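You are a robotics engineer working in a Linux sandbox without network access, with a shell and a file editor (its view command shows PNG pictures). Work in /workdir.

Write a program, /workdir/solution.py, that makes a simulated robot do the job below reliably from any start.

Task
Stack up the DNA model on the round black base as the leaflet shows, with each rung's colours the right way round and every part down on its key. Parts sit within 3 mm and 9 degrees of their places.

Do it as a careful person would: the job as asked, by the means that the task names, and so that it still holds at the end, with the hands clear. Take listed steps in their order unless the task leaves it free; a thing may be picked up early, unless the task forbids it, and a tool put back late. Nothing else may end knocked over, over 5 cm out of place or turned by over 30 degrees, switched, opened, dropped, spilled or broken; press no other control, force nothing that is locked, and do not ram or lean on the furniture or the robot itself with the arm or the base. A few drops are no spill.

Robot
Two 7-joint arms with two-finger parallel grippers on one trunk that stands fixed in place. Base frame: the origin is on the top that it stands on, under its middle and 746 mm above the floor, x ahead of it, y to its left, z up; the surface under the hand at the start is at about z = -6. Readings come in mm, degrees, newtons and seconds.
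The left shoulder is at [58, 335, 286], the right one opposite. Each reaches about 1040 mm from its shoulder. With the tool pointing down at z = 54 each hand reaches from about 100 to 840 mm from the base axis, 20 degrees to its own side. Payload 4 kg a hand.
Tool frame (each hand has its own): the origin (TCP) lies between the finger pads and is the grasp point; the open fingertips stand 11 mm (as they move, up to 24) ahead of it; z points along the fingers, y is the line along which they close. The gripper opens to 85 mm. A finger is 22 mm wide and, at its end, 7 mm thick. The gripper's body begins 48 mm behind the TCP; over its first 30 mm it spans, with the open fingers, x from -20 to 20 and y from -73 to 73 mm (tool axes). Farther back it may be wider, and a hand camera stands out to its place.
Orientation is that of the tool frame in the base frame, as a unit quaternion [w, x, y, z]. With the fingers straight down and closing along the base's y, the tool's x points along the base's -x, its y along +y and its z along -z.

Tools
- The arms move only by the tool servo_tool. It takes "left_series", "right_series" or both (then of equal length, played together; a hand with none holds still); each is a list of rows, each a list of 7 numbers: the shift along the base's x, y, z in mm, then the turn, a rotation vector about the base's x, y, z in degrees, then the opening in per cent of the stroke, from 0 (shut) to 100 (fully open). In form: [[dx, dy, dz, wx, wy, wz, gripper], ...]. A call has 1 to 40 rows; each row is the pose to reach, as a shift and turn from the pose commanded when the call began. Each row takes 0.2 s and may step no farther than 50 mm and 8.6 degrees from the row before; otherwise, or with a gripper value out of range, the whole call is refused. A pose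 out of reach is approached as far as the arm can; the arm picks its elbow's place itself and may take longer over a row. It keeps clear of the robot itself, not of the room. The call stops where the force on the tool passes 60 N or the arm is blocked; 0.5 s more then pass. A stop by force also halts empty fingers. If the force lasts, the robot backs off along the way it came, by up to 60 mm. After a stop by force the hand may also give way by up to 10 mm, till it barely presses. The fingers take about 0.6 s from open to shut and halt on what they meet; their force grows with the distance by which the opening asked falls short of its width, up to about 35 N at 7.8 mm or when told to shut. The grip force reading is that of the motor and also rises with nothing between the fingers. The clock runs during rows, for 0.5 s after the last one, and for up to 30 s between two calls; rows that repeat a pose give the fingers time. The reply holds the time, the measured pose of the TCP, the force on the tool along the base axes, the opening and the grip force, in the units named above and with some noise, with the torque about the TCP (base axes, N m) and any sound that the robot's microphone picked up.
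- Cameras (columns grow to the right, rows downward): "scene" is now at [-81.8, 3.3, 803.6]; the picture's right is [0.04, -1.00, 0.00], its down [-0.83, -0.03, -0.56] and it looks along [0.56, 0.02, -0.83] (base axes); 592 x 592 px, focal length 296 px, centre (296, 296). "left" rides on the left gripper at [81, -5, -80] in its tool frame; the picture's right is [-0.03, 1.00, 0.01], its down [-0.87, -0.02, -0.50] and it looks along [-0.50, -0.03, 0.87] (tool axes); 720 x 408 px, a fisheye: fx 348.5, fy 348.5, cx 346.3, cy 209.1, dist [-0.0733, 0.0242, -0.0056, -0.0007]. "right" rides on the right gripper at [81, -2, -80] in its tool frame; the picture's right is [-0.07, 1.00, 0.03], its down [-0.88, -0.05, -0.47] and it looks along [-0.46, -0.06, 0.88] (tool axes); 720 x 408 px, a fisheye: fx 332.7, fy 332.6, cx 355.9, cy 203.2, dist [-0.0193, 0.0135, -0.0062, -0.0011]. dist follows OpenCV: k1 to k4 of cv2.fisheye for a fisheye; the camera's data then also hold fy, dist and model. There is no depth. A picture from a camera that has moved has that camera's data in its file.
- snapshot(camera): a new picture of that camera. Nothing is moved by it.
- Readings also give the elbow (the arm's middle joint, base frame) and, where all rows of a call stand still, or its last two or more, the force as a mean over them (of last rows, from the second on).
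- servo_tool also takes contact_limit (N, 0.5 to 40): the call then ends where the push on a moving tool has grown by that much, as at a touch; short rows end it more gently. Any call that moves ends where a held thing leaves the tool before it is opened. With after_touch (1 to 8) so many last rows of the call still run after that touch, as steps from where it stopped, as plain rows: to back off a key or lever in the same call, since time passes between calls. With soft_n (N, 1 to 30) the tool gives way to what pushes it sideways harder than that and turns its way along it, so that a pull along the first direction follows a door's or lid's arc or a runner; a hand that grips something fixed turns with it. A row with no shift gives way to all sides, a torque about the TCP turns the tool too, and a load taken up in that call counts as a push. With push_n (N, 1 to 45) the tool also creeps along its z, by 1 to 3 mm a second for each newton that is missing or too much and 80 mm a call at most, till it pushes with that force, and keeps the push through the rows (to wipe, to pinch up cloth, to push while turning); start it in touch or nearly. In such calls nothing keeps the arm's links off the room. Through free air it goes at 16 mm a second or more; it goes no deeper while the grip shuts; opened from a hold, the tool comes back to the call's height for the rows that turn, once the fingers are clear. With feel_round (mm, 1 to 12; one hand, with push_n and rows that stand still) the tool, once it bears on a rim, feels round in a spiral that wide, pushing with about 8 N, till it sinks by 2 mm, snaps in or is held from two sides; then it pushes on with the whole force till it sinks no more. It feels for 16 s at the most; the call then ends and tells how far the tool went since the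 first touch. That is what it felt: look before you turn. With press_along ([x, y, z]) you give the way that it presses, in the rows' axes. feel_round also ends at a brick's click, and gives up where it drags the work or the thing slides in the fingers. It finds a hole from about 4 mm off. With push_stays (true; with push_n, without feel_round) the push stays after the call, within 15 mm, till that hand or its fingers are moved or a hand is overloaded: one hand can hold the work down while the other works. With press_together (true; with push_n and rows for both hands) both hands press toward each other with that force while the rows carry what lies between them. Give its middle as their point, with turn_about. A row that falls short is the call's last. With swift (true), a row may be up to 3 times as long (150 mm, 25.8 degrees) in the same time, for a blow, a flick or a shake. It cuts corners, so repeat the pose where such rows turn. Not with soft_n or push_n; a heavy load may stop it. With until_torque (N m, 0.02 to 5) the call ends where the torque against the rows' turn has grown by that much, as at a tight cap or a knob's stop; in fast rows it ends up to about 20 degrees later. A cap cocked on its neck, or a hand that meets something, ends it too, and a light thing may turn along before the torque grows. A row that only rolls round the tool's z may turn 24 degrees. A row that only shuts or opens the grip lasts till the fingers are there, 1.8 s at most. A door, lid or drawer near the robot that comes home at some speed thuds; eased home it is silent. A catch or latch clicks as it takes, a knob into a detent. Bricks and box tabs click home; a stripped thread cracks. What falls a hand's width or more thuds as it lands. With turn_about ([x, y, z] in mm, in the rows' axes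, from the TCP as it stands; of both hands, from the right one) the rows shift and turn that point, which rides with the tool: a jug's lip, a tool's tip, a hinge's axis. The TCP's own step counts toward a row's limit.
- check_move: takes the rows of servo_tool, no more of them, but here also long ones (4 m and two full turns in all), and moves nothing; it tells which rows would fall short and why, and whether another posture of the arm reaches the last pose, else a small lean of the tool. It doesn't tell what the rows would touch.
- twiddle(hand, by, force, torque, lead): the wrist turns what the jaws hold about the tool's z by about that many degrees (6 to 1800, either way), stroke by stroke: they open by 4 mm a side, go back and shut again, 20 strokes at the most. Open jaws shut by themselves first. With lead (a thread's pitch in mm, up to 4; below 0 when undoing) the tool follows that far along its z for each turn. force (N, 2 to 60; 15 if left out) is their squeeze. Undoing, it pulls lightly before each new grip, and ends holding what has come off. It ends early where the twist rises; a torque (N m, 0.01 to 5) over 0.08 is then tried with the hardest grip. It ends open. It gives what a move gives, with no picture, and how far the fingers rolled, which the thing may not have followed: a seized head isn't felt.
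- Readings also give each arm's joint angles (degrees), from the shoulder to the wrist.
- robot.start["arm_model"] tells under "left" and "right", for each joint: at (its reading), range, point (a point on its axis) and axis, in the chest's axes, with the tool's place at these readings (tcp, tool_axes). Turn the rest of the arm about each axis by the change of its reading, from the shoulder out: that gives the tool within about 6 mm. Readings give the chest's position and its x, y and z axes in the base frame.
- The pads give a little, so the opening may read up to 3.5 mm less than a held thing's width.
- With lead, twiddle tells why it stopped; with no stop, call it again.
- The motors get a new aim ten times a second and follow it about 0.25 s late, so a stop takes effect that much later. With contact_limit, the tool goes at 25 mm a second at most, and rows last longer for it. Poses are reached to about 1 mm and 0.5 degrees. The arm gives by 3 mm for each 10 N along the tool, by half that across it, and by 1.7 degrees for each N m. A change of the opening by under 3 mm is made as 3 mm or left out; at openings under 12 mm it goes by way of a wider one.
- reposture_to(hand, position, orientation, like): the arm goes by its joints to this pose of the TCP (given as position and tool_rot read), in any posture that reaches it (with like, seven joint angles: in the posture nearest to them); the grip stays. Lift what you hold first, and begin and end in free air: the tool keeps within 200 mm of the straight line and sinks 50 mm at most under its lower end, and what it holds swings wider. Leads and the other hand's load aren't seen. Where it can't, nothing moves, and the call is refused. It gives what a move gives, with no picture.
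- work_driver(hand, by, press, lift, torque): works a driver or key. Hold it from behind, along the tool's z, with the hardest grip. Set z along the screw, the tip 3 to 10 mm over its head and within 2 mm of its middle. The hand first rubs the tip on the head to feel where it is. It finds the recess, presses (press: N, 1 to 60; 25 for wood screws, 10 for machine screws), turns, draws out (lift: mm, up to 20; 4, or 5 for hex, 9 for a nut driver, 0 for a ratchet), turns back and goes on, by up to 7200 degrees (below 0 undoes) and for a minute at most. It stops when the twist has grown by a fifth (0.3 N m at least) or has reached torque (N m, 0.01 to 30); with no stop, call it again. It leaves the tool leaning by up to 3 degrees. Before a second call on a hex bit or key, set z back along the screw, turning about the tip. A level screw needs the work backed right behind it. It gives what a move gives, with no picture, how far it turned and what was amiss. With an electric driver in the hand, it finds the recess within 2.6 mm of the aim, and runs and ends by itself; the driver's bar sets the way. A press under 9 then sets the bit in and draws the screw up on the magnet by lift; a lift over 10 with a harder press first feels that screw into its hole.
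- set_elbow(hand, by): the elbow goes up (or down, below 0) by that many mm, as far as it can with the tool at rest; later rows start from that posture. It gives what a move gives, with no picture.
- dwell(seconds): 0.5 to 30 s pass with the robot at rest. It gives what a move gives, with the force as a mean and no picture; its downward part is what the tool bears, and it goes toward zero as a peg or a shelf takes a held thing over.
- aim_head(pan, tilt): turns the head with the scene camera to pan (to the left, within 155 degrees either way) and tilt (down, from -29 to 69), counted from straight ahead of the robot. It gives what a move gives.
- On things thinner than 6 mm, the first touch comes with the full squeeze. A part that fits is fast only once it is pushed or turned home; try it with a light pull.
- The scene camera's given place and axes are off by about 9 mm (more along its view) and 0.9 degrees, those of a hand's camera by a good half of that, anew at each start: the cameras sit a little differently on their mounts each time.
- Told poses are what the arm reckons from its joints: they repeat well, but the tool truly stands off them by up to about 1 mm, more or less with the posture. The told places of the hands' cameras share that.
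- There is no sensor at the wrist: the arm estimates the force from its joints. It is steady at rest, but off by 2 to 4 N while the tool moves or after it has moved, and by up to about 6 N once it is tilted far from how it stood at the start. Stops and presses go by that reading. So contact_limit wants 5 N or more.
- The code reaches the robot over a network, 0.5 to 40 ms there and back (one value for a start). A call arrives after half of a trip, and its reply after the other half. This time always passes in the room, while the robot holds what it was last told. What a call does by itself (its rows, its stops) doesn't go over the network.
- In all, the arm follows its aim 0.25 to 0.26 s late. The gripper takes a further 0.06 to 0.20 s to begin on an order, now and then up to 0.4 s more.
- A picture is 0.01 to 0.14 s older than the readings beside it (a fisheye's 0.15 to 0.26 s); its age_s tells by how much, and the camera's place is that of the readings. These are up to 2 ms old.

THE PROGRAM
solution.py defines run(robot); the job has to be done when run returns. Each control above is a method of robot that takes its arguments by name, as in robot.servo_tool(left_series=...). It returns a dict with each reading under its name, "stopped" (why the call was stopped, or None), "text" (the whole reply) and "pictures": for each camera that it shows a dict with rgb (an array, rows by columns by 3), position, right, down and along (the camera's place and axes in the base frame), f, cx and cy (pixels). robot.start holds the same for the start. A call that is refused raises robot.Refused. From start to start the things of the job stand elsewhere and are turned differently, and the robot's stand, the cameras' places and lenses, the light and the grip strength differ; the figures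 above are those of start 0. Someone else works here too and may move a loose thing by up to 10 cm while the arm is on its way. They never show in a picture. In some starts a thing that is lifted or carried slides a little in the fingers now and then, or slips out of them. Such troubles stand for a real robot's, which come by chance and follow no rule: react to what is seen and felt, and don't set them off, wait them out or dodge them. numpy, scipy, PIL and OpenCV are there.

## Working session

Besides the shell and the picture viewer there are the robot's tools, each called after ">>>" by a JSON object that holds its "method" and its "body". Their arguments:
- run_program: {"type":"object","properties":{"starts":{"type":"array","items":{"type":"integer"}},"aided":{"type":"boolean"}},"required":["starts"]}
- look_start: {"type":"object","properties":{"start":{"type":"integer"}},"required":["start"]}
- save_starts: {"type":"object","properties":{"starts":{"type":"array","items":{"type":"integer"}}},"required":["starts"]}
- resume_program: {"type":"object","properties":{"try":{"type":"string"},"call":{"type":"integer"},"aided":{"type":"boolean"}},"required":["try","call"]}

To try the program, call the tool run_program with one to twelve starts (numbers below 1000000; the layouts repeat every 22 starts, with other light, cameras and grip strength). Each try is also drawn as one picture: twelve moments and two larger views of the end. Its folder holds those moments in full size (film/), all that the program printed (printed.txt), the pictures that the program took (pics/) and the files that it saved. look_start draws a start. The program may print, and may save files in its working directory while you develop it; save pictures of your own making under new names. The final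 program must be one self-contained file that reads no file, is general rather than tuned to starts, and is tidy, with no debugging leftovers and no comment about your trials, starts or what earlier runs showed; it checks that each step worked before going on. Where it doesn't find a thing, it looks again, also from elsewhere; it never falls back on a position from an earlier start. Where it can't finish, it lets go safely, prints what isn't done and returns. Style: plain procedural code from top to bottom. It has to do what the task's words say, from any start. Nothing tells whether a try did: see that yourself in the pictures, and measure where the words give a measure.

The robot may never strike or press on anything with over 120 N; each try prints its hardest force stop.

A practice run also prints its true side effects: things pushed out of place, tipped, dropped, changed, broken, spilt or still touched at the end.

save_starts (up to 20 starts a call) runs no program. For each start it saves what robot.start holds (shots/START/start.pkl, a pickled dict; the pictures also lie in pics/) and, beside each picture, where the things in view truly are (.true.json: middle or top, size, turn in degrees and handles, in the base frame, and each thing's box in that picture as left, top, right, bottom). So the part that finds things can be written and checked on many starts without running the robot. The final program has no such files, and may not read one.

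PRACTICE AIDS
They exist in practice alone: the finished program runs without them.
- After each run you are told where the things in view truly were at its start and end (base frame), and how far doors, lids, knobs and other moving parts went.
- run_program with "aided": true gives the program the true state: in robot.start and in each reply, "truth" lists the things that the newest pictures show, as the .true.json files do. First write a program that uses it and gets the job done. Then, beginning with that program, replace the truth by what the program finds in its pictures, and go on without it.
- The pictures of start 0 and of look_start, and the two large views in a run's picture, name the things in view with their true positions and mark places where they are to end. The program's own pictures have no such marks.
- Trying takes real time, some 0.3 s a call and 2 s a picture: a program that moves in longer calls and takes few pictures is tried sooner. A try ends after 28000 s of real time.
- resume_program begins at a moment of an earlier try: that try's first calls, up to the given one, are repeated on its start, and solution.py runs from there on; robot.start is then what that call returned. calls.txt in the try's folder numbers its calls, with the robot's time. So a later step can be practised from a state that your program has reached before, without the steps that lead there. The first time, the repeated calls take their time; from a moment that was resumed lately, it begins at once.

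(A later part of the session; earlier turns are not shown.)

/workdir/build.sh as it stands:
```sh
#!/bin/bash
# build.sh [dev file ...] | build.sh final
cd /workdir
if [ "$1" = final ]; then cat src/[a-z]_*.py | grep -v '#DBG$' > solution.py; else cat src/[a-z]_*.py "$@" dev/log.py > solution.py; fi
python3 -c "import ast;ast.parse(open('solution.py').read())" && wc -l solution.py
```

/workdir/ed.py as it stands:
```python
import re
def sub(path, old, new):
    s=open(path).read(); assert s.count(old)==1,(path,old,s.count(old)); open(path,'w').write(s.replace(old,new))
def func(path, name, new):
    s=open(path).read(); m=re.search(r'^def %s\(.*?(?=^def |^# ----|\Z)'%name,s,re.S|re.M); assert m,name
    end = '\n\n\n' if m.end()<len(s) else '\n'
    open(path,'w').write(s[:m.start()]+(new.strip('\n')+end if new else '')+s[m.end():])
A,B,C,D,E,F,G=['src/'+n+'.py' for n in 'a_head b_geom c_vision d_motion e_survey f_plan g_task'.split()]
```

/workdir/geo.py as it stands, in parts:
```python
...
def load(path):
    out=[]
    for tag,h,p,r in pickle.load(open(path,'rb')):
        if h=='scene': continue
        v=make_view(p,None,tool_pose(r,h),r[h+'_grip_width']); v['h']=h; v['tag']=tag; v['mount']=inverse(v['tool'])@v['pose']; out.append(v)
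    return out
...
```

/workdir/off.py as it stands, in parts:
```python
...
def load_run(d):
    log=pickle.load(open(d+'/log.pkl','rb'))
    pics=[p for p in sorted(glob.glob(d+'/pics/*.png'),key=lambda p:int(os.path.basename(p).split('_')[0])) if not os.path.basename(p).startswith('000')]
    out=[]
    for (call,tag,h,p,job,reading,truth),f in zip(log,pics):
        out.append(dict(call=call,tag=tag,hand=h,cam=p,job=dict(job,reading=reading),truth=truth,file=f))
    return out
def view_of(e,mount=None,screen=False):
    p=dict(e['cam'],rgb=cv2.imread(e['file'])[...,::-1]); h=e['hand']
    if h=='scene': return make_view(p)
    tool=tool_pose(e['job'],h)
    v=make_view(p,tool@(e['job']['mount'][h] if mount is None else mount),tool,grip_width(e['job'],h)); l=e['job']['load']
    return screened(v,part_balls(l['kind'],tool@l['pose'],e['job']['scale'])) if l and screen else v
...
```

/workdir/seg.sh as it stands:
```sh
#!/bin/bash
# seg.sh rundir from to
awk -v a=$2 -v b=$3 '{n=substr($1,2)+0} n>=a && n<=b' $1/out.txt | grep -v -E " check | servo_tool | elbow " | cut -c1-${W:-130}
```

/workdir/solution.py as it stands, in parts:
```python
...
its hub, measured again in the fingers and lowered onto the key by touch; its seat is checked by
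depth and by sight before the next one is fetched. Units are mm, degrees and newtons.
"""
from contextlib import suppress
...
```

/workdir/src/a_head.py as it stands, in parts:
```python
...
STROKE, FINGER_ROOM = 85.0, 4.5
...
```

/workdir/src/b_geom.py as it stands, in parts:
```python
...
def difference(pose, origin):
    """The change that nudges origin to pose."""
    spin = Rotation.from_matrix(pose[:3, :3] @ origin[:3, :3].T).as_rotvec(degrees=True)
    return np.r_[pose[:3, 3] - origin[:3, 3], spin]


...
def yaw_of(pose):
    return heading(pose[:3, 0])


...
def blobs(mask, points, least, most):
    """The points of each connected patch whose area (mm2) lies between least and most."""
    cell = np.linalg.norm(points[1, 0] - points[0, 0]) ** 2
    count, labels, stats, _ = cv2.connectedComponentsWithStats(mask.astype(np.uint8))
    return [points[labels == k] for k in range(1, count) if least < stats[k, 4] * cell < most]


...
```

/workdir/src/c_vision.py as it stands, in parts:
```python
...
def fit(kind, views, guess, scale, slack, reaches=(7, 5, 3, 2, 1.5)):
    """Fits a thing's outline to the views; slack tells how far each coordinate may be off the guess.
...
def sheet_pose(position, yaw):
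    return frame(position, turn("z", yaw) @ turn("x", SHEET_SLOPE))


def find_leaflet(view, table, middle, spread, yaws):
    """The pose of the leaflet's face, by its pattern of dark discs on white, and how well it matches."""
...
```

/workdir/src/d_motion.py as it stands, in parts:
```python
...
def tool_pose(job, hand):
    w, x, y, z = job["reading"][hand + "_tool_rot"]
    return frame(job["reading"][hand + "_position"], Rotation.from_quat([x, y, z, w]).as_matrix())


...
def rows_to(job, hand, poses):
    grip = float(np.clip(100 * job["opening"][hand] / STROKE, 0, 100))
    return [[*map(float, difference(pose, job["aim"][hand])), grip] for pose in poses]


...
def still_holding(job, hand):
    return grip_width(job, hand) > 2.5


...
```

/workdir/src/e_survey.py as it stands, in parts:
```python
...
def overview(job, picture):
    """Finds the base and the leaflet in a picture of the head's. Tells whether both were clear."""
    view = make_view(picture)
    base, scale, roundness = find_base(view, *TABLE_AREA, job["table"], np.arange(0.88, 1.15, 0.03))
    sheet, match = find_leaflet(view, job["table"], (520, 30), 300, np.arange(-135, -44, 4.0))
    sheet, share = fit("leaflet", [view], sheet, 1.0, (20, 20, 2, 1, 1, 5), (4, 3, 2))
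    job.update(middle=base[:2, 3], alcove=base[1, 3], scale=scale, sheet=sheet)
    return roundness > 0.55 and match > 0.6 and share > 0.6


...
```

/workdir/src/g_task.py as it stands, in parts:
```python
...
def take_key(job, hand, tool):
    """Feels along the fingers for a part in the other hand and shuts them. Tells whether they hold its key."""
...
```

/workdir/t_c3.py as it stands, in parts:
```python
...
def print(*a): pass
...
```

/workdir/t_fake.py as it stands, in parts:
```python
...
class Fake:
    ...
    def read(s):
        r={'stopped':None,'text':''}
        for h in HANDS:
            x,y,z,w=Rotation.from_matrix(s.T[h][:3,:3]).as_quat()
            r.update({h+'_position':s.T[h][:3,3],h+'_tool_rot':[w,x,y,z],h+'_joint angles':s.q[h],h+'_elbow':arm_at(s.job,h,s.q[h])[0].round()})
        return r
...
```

```bash
cd /workdir && cat > t_r.py <<'EOF'
from t_ov import *
seen=set(); rows=[]
for d in sorted(glob.glob('runs/01[2-9]*'),reverse=True):
    n=d.split('start')[1]
    if n in seen: continue
    L=load_run(d)
    if not L[-1]['job']['order']: continue
    seen.add(n); v=view_of(L[0]); true=L[-1]['job']['sheet']
    sheet,m=find_leaflet(v,-6.,(520,30),300,np.arange(-135,-44,4.))
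    s2,share=fit('leaflet',[v],sheet,1.,(20,20,2,1,1,5),(4,3,2))
    s3,share3=fit('leaflet',[v],sheet,1.,(20,20,15,1.5,1.5,5),(6,4,3,2))
    al=v['pose'][:3,2]; dz=1-s3[2,3]
    rows.append([s2[:3,3]-true[:3,3],s3[:3,3]-true[:3,3],s3[:3,3]+al*dz/al[2]-true[:3,3]])
rows=np.array(rows); print(rows.mean(0),rows.std(0),np.abs(rows).max(0),sep='\n')
EOF
python3 t_r.py; grep -h " sheet " runs/01[2-9]*/out.txt | awk '{for(i=1;i<=NF;i++) if($i ~ /\]$/){print $(i+1); break}}' | sort -n | head -8 | tr '\n' ' '; grep -c " sheet " runs/01[2-9]*/out.txt | grep -v ":1$" | tr '\n' ' '; echo; grep -h " mount " runs/01[4-9]*/out.txt | awk '{print $NF}' | sort -n | tail -5 | tr '\n' ' '; grep -h " touch " runs/01[4-9]*/out.txt | awk '{print $4}' | sort -n | sed -n '1,3p;$p' | tr '\n' ' '; grep -c " mount " runs/01[4-9]*/out.txt | grep -v ":2$"
```

```text
[[ 4.75  1.61 -1.96]
 [-0.8   1.14  4.24]
 [ 1.45  1.14  0.01]]
[[13.87  9.47  4.75]
 [10.88  9.59 10.53]
 [13.38  9.59  2.43]]
[[42.07 23.6  15.04]
 [26.54 23.49 26.48]
 [36.29 23.49  5.56]]
0.86 0.86 0.87 0.87 0.87 0.87 0.88 0.88 runs/012_start11/out.txt:3 runs/012_start14/out.txt:2 runs/012_start19/out.txt:2 runs/013_start10/out.txt:0 runs/013_start11/out.txt:3 runs/013_start13/out.txt:2 runs/013_start16/out.txt:3 runs/013_start18/out.txt:0 runs/013_start19/out.txt:2 runs/013_start4/out.txt:2 runs/013_start6/out.txt:2 runs/014_start109/out.txt:2 runs/014_start118/out.txt:2 runs/015_start13/out.txt:2 runs/015_start4/out.txt:2 runs/016_start202/out.txt:2 runs/016_start203/out.txt:3 runs/016_start209/out.txt:2 runs/016_start210/out.txt:2 runs/017_start0/out.txt:2 runs/018_start0/out.txt:2 runs/019_start19/out.txt:2 runs/019_start203/out.txt:3 runs/019_start25/out.txt:0 
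0.73 0.77 0.81 0.98 1.02 -0.66 -0.64 -0.48 1.47 runs/019_start25/out.txt:0
```

```bash
cd /workdir && python3 - <<'EOF'
from ed import *
sub(E,'''    sheet, share = fit("leaflet", [view], sheet, 1.0, (20, 20, 2, 1, 1, 5), (4, 3, 2))
''','''    sheet, share = fit("leaflet", [view], sheet, 1.0, (20, 20, 15, 1.5, 1.5, 5), (6, 4, 3, 2))
    sheet = sheet_pose((*sheet[:2, 3], job["table"] + 4), yaw_of(sheet))
''')
import glob,ast,numpy as np
true=['green','yellow','blue','red','red','yellow','green','blue']
mins=[];
for f in sorted(glob.glob('runs/01[2-9]*/out.txt')):
    for l in open(f):
        if ' sheet ' in l:
            v=ast.literal_eval(l[l.index('[(') :])
            bad=[(k,c,q) for k,((c,q),t) in enumerate(zip(v,true)) if c and (c!=t or q<.2)]
            if bad: print(f,bad)
            mins.append(min([q for c,q in v if c],default=1))
print(np.sort(mins)[:10])
EOF
grep -h "^@[0-9]*    base " runs/01[4-9]*/out.txt | awk '{print $NF}' | sort -n | head -12 | tr '\n' ' '; echo; for k in loose hand top sits inspect; do echo -n "$k: "; grep -h "^@[0-9]*   $k " runs/01[469]*/out.txt | awk -v k=$k '{print (k=="hand")?$(NF-1):$NF}' | python3 -c "
import sys,numpy as np
x=np.array([float(l) for l in sys.stdin]); print(len(x),np.histogram(x,np.arange(0,1.01,.05))[0])"; done; grep -h COLOUR runs/01[469]*/out.txt | sed 's/np.float64//g; s/\(\.[0-9][0-9]\)[0-9]*/\1/g' | cut -c1-200
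```

```text
runs/019_start22/out.txt [(3, 'red', 0.19)]
[0.19 0.26 0.27 0.28 0.29 0.29 0.29 0.29 0.29 0.29]
0.58 0.76 
loose: 605 [  1   0   3   1   1   0   0   1   0   0   0   0   5  11  14  82 245 178
  62   1]
hand: 581 [  0   0   0   0   0   0   0   0   0   5  24  91 113 192  83  48  20   3
   2   0]
top: 528 [ 0  0  0  0  0  0  0  8  6 17 35 61 44 82 57 67 84 44 23  0]
sits: 647 [  0   0   0   2   6   6  12   9   8   6   3   6  20  62  59 127 191  98
  32   0]
inspect: 81 [ 0  0  0  0  0  0  0  0  0  0  3  7  7 10 21 13 13  7  0  0]
@355   COLOUR green [('green', (0.38)), ('green', (0.28)), ('green', (0.21)), ('green', (0.38)), ('green', (0.31)), ('blue', (0.35))]
@221   COLOUR green [('green', (0.37)), ('green', (0.27)), ('green', (0.13)), ('green', (0.38)), ('green', (0.31)), ('blue', (0.33))]
```

```bash
cd /workdir && python3 - <<'EOF'
from ed import *
sub(A,'''depth and by sight before the next one is fetched. Units are mm, degrees and newtons.
''','''depth and by sight before the next one is fetched. A part that is awkward to reach is first laid
down at a clear place. After any setback the model is counted and the table surveyed again, and a
part that has fallen over is righted. Units are mm, degrees and newtons.
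''')
EOF
./build.sh final; awk 'length>120{print FILENAME":"FNR": "length": "$0}' solution.py; python3 -m pyflakes solution.py 2>&1 | head; python3 - <<'EOF'
import ast,re
s=open('/workdir/solution.py').read(); t=ast.parse(s)
names=[n.name for n in t.body if isinstance(n,ast.FunctionDef)]+[x.id for n in t.body if isinstance(n,ast.Assign) for x in ast.walk(n.targets[0]) if isinstance(x,ast.Name)]
print('unused',[n for n in names if len(re.findall(r'\b%s\b'%n,s))<2])
import builtins
glob=set(names)|set(dir(builtins))|{'np','cv2','suppress','product','least_squares','Rotation'}
for f in t.body:
    if isinstance(f,ast.FunctionDef):
        st={x.id for x in ast.walk(f) if isinstance(x,ast.Name) and isinstance(x.ctx,ast.Store)}|{a.arg for a in ast.walk(f) if isinstance(a,ast.arg)}|{x.name for x in ast.walk(f) if isinstance(x,(ast.FunctionDef,ast.ExceptHandler)) and x is not f and x.name}
        ld={x.id for x in ast.walk(f) if isinstance(x,ast.Name) and isinstance(x.ctx,ast.Load)}
        if st-ld-{'_'}: print(f.name,'unused local',st-ld-{'_'})
        if ld-st-glob: print(f.name,'undefined',ld-st-glob)
        if st&set(names): print(f.name,'shadows',st&set(names))
print(re.findall(r'.*print\(.*',s))
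EOF
```

```text
1945 solution.py
solution.py:1160: 121:     return [cv2.boxPoints(cv2.minAreaRect(patch[:, :2].astype(np.float32))) for patch in blobs(mask, points, 15000, 1e5)]
solution.py:1689: 125:             taken = still_holding(job, giver) and take_key(job, taker, tool_pose(job, giver) @ load["pose"] @ plan["taking"])
python3.13: No module named pyflakes
unused ['run']
rows_to shadows {'grip'}
['        print(f"Not done: {problem}. The model has {job[\'level\']} of its {2 * len(SHEET_ARMS) - 1} parts.")', '        print("The model is complete.")']
```

```bash
cd /workdir && python3 - <<'EOF'
from ed import *
sub(E,'''    return [cv2.boxPoints(cv2.minAreaRect(patch[:, :2].astype(np.float32))) for patch in blobs(mask, points, 15000, 1e5)]''',
'''    return [cv2.boxPoints(cv2.minAreaRect(patch[:, :2].astype(np.float32)))
            for patch in blobs(mask, points, 15000, 1e5)]''')
sub(G,'''            taken = still_holding(job, giver) and take_key(job, taker, tool_pose(job, giver) @ load["pose"] @ plan["taking"])
''','''            held = tool_pose(job, giver) @ load["pose"]
            taken = still_holding(job, giver) and take_key(job, taker, held @ plan["taking"])
''')
sub(D,'''    grip = float(np.clip(100 * job["opening"][hand] / STROKE, 0, 100))
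    return [[*map(float, difference(pose, job["aim"][hand])), grip] for pose in poses]''','''    opening = float(np.clip(100 * job["opening"][hand] / STROKE, 0, 100))
    return [[*map(float, difference(pose, job["aim"][hand])), opening] for pose in poses]''')
EOF
./build.sh dev/flip.py
```

```text
2075 solution.py
```

>>> {"method": "run_program", "body": {"starts": [25,9,19,8], "aided": true}}

```text
start 25: the program ran to its end; ended at 824 s after 412 calls; force stops 0; side effects: none; picture: runs/020_start25/film.png
truly, at the start (base frame, mm): green and red rung middle [309.0, -110.0, 16.0], turned -177.0 degrees; helix spacer middle [215.0, 10.0, 14.0], turned -10.0 degrees; yellow and blue rung middle [278.0, 267.0, 16.0], turned -12.0 degrees; helix spacer middle [204.0, -69.0, 14.0], turned -150.0 degrees; yellow and blue rung middle [319.0, -42.0, 16.0], turned 10.0 degrees; helix spacer middle [210.0, -180.0, 14.0], turned -60.0 degrees; green and red rung middle [290.0, 321.0, 16.0], turned -5.0 degrees; helix spacer middle [257.0, -237.0, 6.0], turned 79.0 degrees; green and red rung middle [353.0, -239.0, 8.0], turned 161.0 degrees; helix spacer middle [386.0, 274.0, 6.0], turned 161.0 degrees; yellow and blue rung middle [275.0, 396.0, 16.0], turned 151.0 degrees; helix spacer middle [184.0, 502.0, 6.0], turned 14.0 degrees; green and red rung middle [312.0, 17.0, 16.0], turned -178.0 degrees; helix spacer middle [205.0, 319.0, 14.0], turned 125.0 degrees; yellow and blue rung middle [388.0, 464.0, 13.0], turned -179.0 degrees; helix leaflet middle [570.0, 183.0, 130.0], turned -87.0 degrees
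truly, at the end (base frame, mm): green and red rung middle [390.0, 187.0, 8.0], turned 45.0 degrees; helix spacer middle [236.0, 137.0, 46.0], turned 100.0 degrees; yellow and blue rung middle [421.0, 90.0, 8.0], turned -179.0 degrees; helix spacer middle [466.0, -213.0, 6.0], turned -45.0 degrees; yellow and blue rung middle [237.0, 137.0, 58.0], turned -79.0 degrees; helix spacer middle [236.0, 136.0, 65.0], turned -43.0 degrees; green and red rung middle [290.0, 321.0, 16.0], turned -5.0 degrees; helix spacer middle [257.0, -237.0, 6.0], turned 79.0 degrees; green and red rung middle [353.0, -239.0, 8.0], turned 161.0 degrees; helix spacer middle [386.0, 274.0, 6.0], turned 161.0 degrees; yellow and blue rung middle [275.0, 396.0, 16.0], turned 151.0 degrees; helix spacer middle [184.0, 502.0, 6.0], turned 14.0 degrees; green and red rung middle [236.0, 137.0, 38.0], turned -116.0 degrees; helix spacer middle [205.0, 319.0, 14.0], turned 125.0 degrees; yellow and blue rung middle [388.0, 464.0, 13.0], turned -179.0 degrees
@412 Not done: the robot refused a move (end of test). The model has 4 of its 15 parts.

start 9: the program ran to its end; ended at 1140 s after 584 calls; force stops 0; side effects: none; picture: runs/020_start9/film.png
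truly, at the start (base frame, mm): green and red rung middle [272.0, -124.0, 12.0], turned -174.0 degrees; helix spacer middle [120.0, -168.0, 1.0], turned -75.0 degrees; yellow and blue rung middle [279.0, 237.0, 12.0], turned -23.0 degrees; helix spacer middle [167.0, 352.0, 10.0], turned 140.0 degrees; yellow and blue rung middle [252.0, -44.0, 12.0], turned -29.0 degrees; helix spacer middle [183.0, 312.0, 10.0], turned -100.0 degrees; green and red rung middle [287.0, -194.0, 12.0], turned 2.0 degrees; helix spacer middle [193.0, 242.0, 10.0], turned 3.0 degrees; green and red rung middle [300.0, 360.0, 12.0], turned -2.0 degrees; helix spacer middle [228.0, 496.0, 1.0], turned 36.0 degrees; yellow and blue rung middle [303.0, 284.0, 12.0], turned -14.0 degrees; helix spacer middle [183.0, -63.0, 10.0], turned -110.0 degrees; green and red rung middle [293.0, 424.0, 12.0], turned -7.0 degrees; helix spacer middle [270.0, 17.0, 10.0], turned 58.0 degrees; yellow and blue rung middle [369.0, 488.0, 3.0], turned 174.0 degrees; helix leaflet middle [578.0, 80.0, 126.0], turned -109.0 degrees
truly, at the end (base frame, mm): 
@584 Not done: the robot refused a move (end of test). The model has 4 of its 15 parts.

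start 19: the program ran to its end; ended at 799 s after 416 calls; force stops 0; side effects: double helix rung was dropped, not set down; picture: runs/020_start19/film.png
truly, at the start (base frame, mm): green and red rung middle [316.0, 379.0, 13.0], turned 177.0 degrees; helix spacer middle [201.0, 46.0, 10.0], turned -44.0 degrees; yellow and blue rung middle [306.0, 440.0, 13.0], turned -173.0 degrees; helix spacer middle [204.0, -25.0, 10.0], turned -58.0 degrees; yellow and blue rung middle [334.0, 37.0, 13.0], turned -180.0 degrees; helix spacer middle [229.0, -95.0, 10.0], turned -107.0 degrees; green and red rung middle [332.0, 298.0, 13.0], turned 2.0 degrees; helix spacer middle [202.0, -202.0, 6.0], turned 23.0 degrees; green and red rung middle [361.0, -186.0, 11.0], turned -25.0 degrees; helix spacer middle [169.0, 469.0, 10.0], turned -11.0 degrees; yellow and blue rung middle [316.0, -92.0, 13.0], turned 180.0 degrees; helix spacer middle [225.0, 411.0, 10.0], turned -133.0 degrees; green and red rung middle [322.0, -17.0, 13.0], turned 180.0 degrees; helix spacer middle [204.0, 373.0, 10.0], turned -84.0 degrees; yellow and blue rung middle [281.0, 502.0, 13.0], turned -6.0 degrees; right helix board middle [277.0, -63.0, -3.0], turned -86.0 degrees
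truly, at the end (base frame, mm): green and red rung middle [316.0, 379.0, 13.0], turned 177.0 degrees; helix spacer middle [201.0, 46.0, 10.0], turned -44.0 degrees; yellow and blue rung middle [306.0, 440.0, 13.0], turned -173.0 degrees; helix spacer middle [237.0, 170.0, 44.0], turned -51.0 degrees; yellow and blue rung middle [416.0, 106.0, 4.0], turned 179.0 degrees; helix spacer middle [340.0, 521.0, 10.0], turned 135.0 degrees; green and red rung middle [332.0, 298.0, 13.0], turned 2.0 degrees; helix spacer middle [202.0, -202.0, 6.0], turned 23.0 degrees; green and red rung middle [361.0, -186.0, 11.0], turned -25.0 degrees; helix spacer middle [169.0, 469.0, 10.0], turned -11.0 degrees; yellow and blue rung middle [316.0, -92.0, 13.0], turned 180.0 degrees; helix spacer middle [237.0, 170.0, 65.0], turned 166.0 degrees; green and red rung middle [237.0, 170.0, 36.0], turned -87.0 degrees; helix spacer middle [204.0, 373.0, 10.0], turned -84.0 degrees; yellow and blue rung middle [237.0, 170.0, 57.0], turned -50.0 degrees
@416 Not done: the robot refused a move (end of test). The model has 4 of its 15 parts.

start 8: the program ran to its end; ended at 582 s after 296 calls; force stops 0; side effects: none; picture: runs/020_start8/film.png
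truly, at the start (base frame, mm): green and red rung middle [367.0, -205.0, 11.0], turned -1.0 degrees; helix spacer middle [249.0, -60.0, 6.0], turned 178.0 degrees; yellow and blue rung middle [375.0, 354.0, 11.0], turned -10.0 degrees; helix spacer middle [230.0, 318.0, 9.0], turned -150.0 degrees; yellow and blue rung middle [375.0, -139.0, 11.0], turned 170.0 degrees; helix spacer middle [269.0, 238.0, 9.0], turned -26.0 degrees; green and red rung middle [332.0, -280.0, 11.0], turned 0.0 degrees; helix spacer middle [459.0, -147.0, 1.0], turned -141.0 degrees; green and red rung middle [346.0, -328.0, 7.0], turned -139.0 degrees; helix spacer middle [245.0, -95.0, 9.0], turned 93.0 degrees; yellow and blue rung middle [356.0, 310.0, 11.0], turned -10.0 degrees; helix spacer middle [468.0, 203.0, 1.0], turned -103.0 degrees; green and red rung middle [367.0, 253.0, 11.0], turned -19.0 degrees; helix spacer middle [248.0, -273.0, 9.0], turned -64.0 degrees; yellow and blue rung middle [455.0, 416.0, 4.0], turned 2.0 degrees; right helix board middle [316.0, 282.0, -3.0], turned -92.0 degrees
truly, at the end (base frame, mm): green and red rung middle [338.0, 32.0, 33.0], turned -80.0 degrees; helix spacer middle [249.0, -60.0, 6.0], turned 178.0 degrees; yellow and blue rung middle [375.0, 354.0, 11.0], turned -10.0 degrees; helix spacer middle [230.0, 318.0, 9.0], turned -150.0 degrees; yellow and blue rung middle [338.0, 32.0, 52.0], turned -42.0 degrees; helix spacer middle [338.0, 32.0, 60.0], turned -6.0 degrees; green and red rung middle [332.0, -280.0, 11.0], turned 0.0 degrees; helix spacer middle [459.0, -147.0, 1.0], turned -141.0 degrees; green and red rung middle [346.0, -328.0, 7.0], turned -139.0 degrees; helix spacer middle [338.0, 32.0, 40.0], turned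 137.0 degrees; yellow and blue rung middle [356.0, 310.0, 11.0], turned -10.0 degrees; helix spacer middle [468.0, 203.0, 1.0], turned -103.0 degrees; green and red rung middle [466.0, -319.0, 3.0], turned 90.0 degrees; helix spacer middle [391.0, -218.0, 9.0], turned 0.0 degrees; yellow and blue rung middle [455.0, 416.0, 4.0], turned 2.0 degrees
@296 Not done: the robot refused a move (end of test). The model has 4 of its 15 parts.
```

```bash
cd /workdir && grep "leant\|UNSAFE\|REFUSED\|TAKEN\|hand over\|DROP\|LOST" runs/020*/out.txt | cut -c1-220 | head -80; for d in runs/020*; do echo $d; tail -n 5 $d/printed.txt | cut -c1-300; done
```

```text
runs/020_start19/out.txt:@145   plan right False False 2 lean 180 hand over
runs/020_start19/out.txt:@156   TAKEN 7.0
runs/020_start19/out.txt:@212   LOST spacer [382. 213.  55.] 44.7 [229. -94.  37.] [237. 171.]
runs/020_start19/out.txt:@272 DROP blue True [415.  96.  84.]
runs/020_start19/out.txt:@334 NODROP
runs/020_start19/out.txt:@370   plan right False False 13 lean 180 hand over
runs/020_start19/out.txt:@381   TAKEN 9.0
runs/020_start25/out.txt:@134   plan right False False 29 lean 180 hand over
runs/020_start25/out.txt:@145   TAKEN 6.8
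runs/020_start25/out.txt:@270   plan left False False 11 lean 180 hand over
runs/020_start25/out.txt:@283   TAKEN 7.5
runs/020_start25/out.txt:@332 DROP blue True [415.  63. 104.]
runs/020_start25/out.txt:@394 NODROP
runs/020_start8/out.txt:@192   plan left False False 1 lean 180 hand over
runs/020_start8/out.txt:@203   TAKEN 6.8
runs/020_start8/out.txt:@253 NODROP
runs/020_start8/out.txt:@280 NODROP
runs/020_start9/out.txt:@397 DROP blue True [390.  49. 148.]
runs/020_start9/out.txt:@568 NODROP
runs/020_start19
@416 Not done: the robot refused a move (end of test). The model has 4 of its 15 parts.
runs/020_start25
@412 Not done: the robot refused a move (end of test). The model has 4 of its 15 parts.
runs/020_start8
@296 Not done: the robot refused a move (end of test). The model has 4 of its 15 parts.
runs/020_start9
@584 Not done: the robot refused a move (end of test). The model has 4 of its 15 parts.
```

```bash
cd /workdir; cat build.sh; wc -l src/*
```

```text
#!/bin/bash
# build.sh [dev file ...] | build.sh final
cd /workdir
if [ "$1" = final ]; then cat src/[a-z]_*.py | grep -v '#DBG$' > solution.py; else cat src/[a-z]_*.py "$@" dev/log.py > solution.py; fi
python3 -c "import ast;ast.parse(open('solution.py').read())" && wc -l solution.py
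    75 src/a_head.py
   226 src/b_geom.py
   393 src/c_vision.py
   313 src/d_motion.py
   277 src/e_survey.py
   252 src/f_plan.py
   451 src/g_task.py
  1987 total
```

```bash
cd /workdir && ./seg.sh runs/020_start19 195 345 | cut -c1-200 | head -120
```

```text
@195   loose spacer right [228.5 -94.1   1.5] 73.4 tilt 1.8 0.84
@197   grip [-0.2  0.1 -0.1 -0.2 -0.1 -0. ] None
@200 FLIP True
@202    reposture right [ 13.  17.  -3. 104.   1.  58. -17.] [184.0, -307.0, 687.1] -> 0 [  16.   38.    0.  116. -104.   83.   65
@203    reposture left [-13.  21.  18.  99.  -8.  61.  34.] [208.0, 371.0, 678.1] -> 0 [-27.  40.  -1. 111. -66. 102.  63.] [298.1
@203 FLIP True [True, True]
@209    reposture left [-25.  40.  -2. 113. -69. 100.  64.] [300.2, 449.9, 609.9] -> 0 [-25.  21.   2.  99.  -1.  60.  27.] [194.0
@210    reposture right [ 10.  37.   2. 118. -97.  88.  65.] [310.8, -292.0, 620.9] -> 0 [ 15.  18.   0. 104.  -0.  59. -15.] [184
@212    ! left [-0.2  0.3  0.1 -0.1  0.   0.4] stopped in row 17 (left hand): the held thing left the tool; the commanded pose is 
@212   LOST spacer [382. 213.  55.] 44.7 [229. -94.  37.] [237. 171.]
@218   inspect left [ 0.04 -0.3   0.02 -0.12] 0.91
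@218   sits [  0.98  -0.91   2.59   0.28  -1.81 -64.1 ] 0.64 0.29
@218   sits [ 0.72 -0.13  1.06 -0.13 -0.2   0.01] 0.41 0.62
@235    survey 0 14 False
@235 LEVEL 1 spacer 492.7
@240   loose spacer right [203.2 -24.3   1.6] -58.5 tilt 2.5 0.84
@241   plan right True False 0 lean 0 stack
@243   grip [-0.3  0.1 -0.6 -0.   0.1 -0.2] None
@249   hand [ 0.08 -0.02 -1.59  0.  ] 0.69 26.2
@249   SLID spacer -1.6
@249   base [-0.7   0.14 -0.05 -0.72] 0.71
@249   top green [ 0.09  0.23 -0.26  0.28] 0.78
@252   lower (0, 0, 4) False True 0.3 off 0.2 -0.0
@259   sits [ 0.48 -0.18  1.48 -0.07  0.19 -1.85] 0.26 0.79
@259 LEVEL 2 blue 523.8
@264   loose blue right [333.2  38.1   1.6] -0.0 tilt 1.0 0.82
@265   plan right True False -2 lean 0 stack
@267   grip [-0.5 -0.  -0.2 -0.1  0.  -0.1] None
@271    reposture right [ 27.  16.   8. 107.  -2.  58. -18.] [163.9, -283.1, 690.9] -> 0 [ 19.  28.  -2. 117. -95.  60.  52.] [248
@272 DROP blue True [415.  96.  84.]
@275    reposture right [ 19.  28.  -2. 116. -94.  61.  52.] [247.9, -270.1, 656.9] -> 0 [ 20.  16.  -0. 106.  -0.  58. -20.] [169
@279   inspect right [ 0.18  0.59 -0.08  0.16] 0.79
@279   sits [-1.92 -6.73 -2.65 -9.84 -1.04 -1.31] 0.72 0.31
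@279   sits [ 0.09 -0.31  0.06 -0.34  0.16 -1.53] 0.33 0.72
@289    reposture right [-20.  -1. -34. 137. -23.  41.  88.] [50.1, -332.9, 707.0] -> 0 [  6.  -1.  -8. 137. -22.  41.  87.] [51.1
@298    survey 0 13 False
@298 LEVEL 2 blue 587.0
@303   loose blue left [281.7 502.    2.2] 174.1 tilt 0.7 0.82
@304   plan left True False 6 lean 0 stack
@306   grip [-0.3 -0.3  0.1  0.   0.2  0.1] None
@312   hand [-0.29  0.17 -0.07 -0.18] 0.66 26.2
@312   base [-0.06 -0.43  0.02  0.25] 0.83
@312   top spacer [ 0.15 -0.31  0.1  -0.44] 0.67
@315   lower (0, 0, 4) False True -0.2 off 0.1 -0.2
@322   sits [ 0.69 -0.76  1.83 -0.28 -0.55  0.56] 0.32 0.75
@322 LEVEL 3 spacer 616.2
@327   loose spacer left [224.3 411.    2. ] 47.4 tilt 4.7 0.72
@328   plan left True False 36 lean 12 stack
@330   grip [ 0.4 -0.1  0.4 -0.  -0.3  0.1] None
@334    reposture left [ -9.  16.  15. 107.  -5.  58. 116.] [172.0, 354.0, 690.9] -> 0 [-22.  30.  -1. 117. -63.  86. 150.] [253.9
@334 NODROP
@335    reposture left [-22.  30.  -1. 117. -63.  86. 150.] [253.9, 413.8, 650.1] -> 0 [-21.  16.   1. 106.  -0.  58. 112.] [165.8
@339   hand [-2.89  0.8   2.88  0.01] 0.76 26.2
@339   hand [-2.68  0.73  2.93  0.01] 0.74 26.2
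@339   SLIPPED 26.2
@341   laid [ 0.2  0.4 -0.3  0.3  0.3  0.1] [290.  21.   2.]
```

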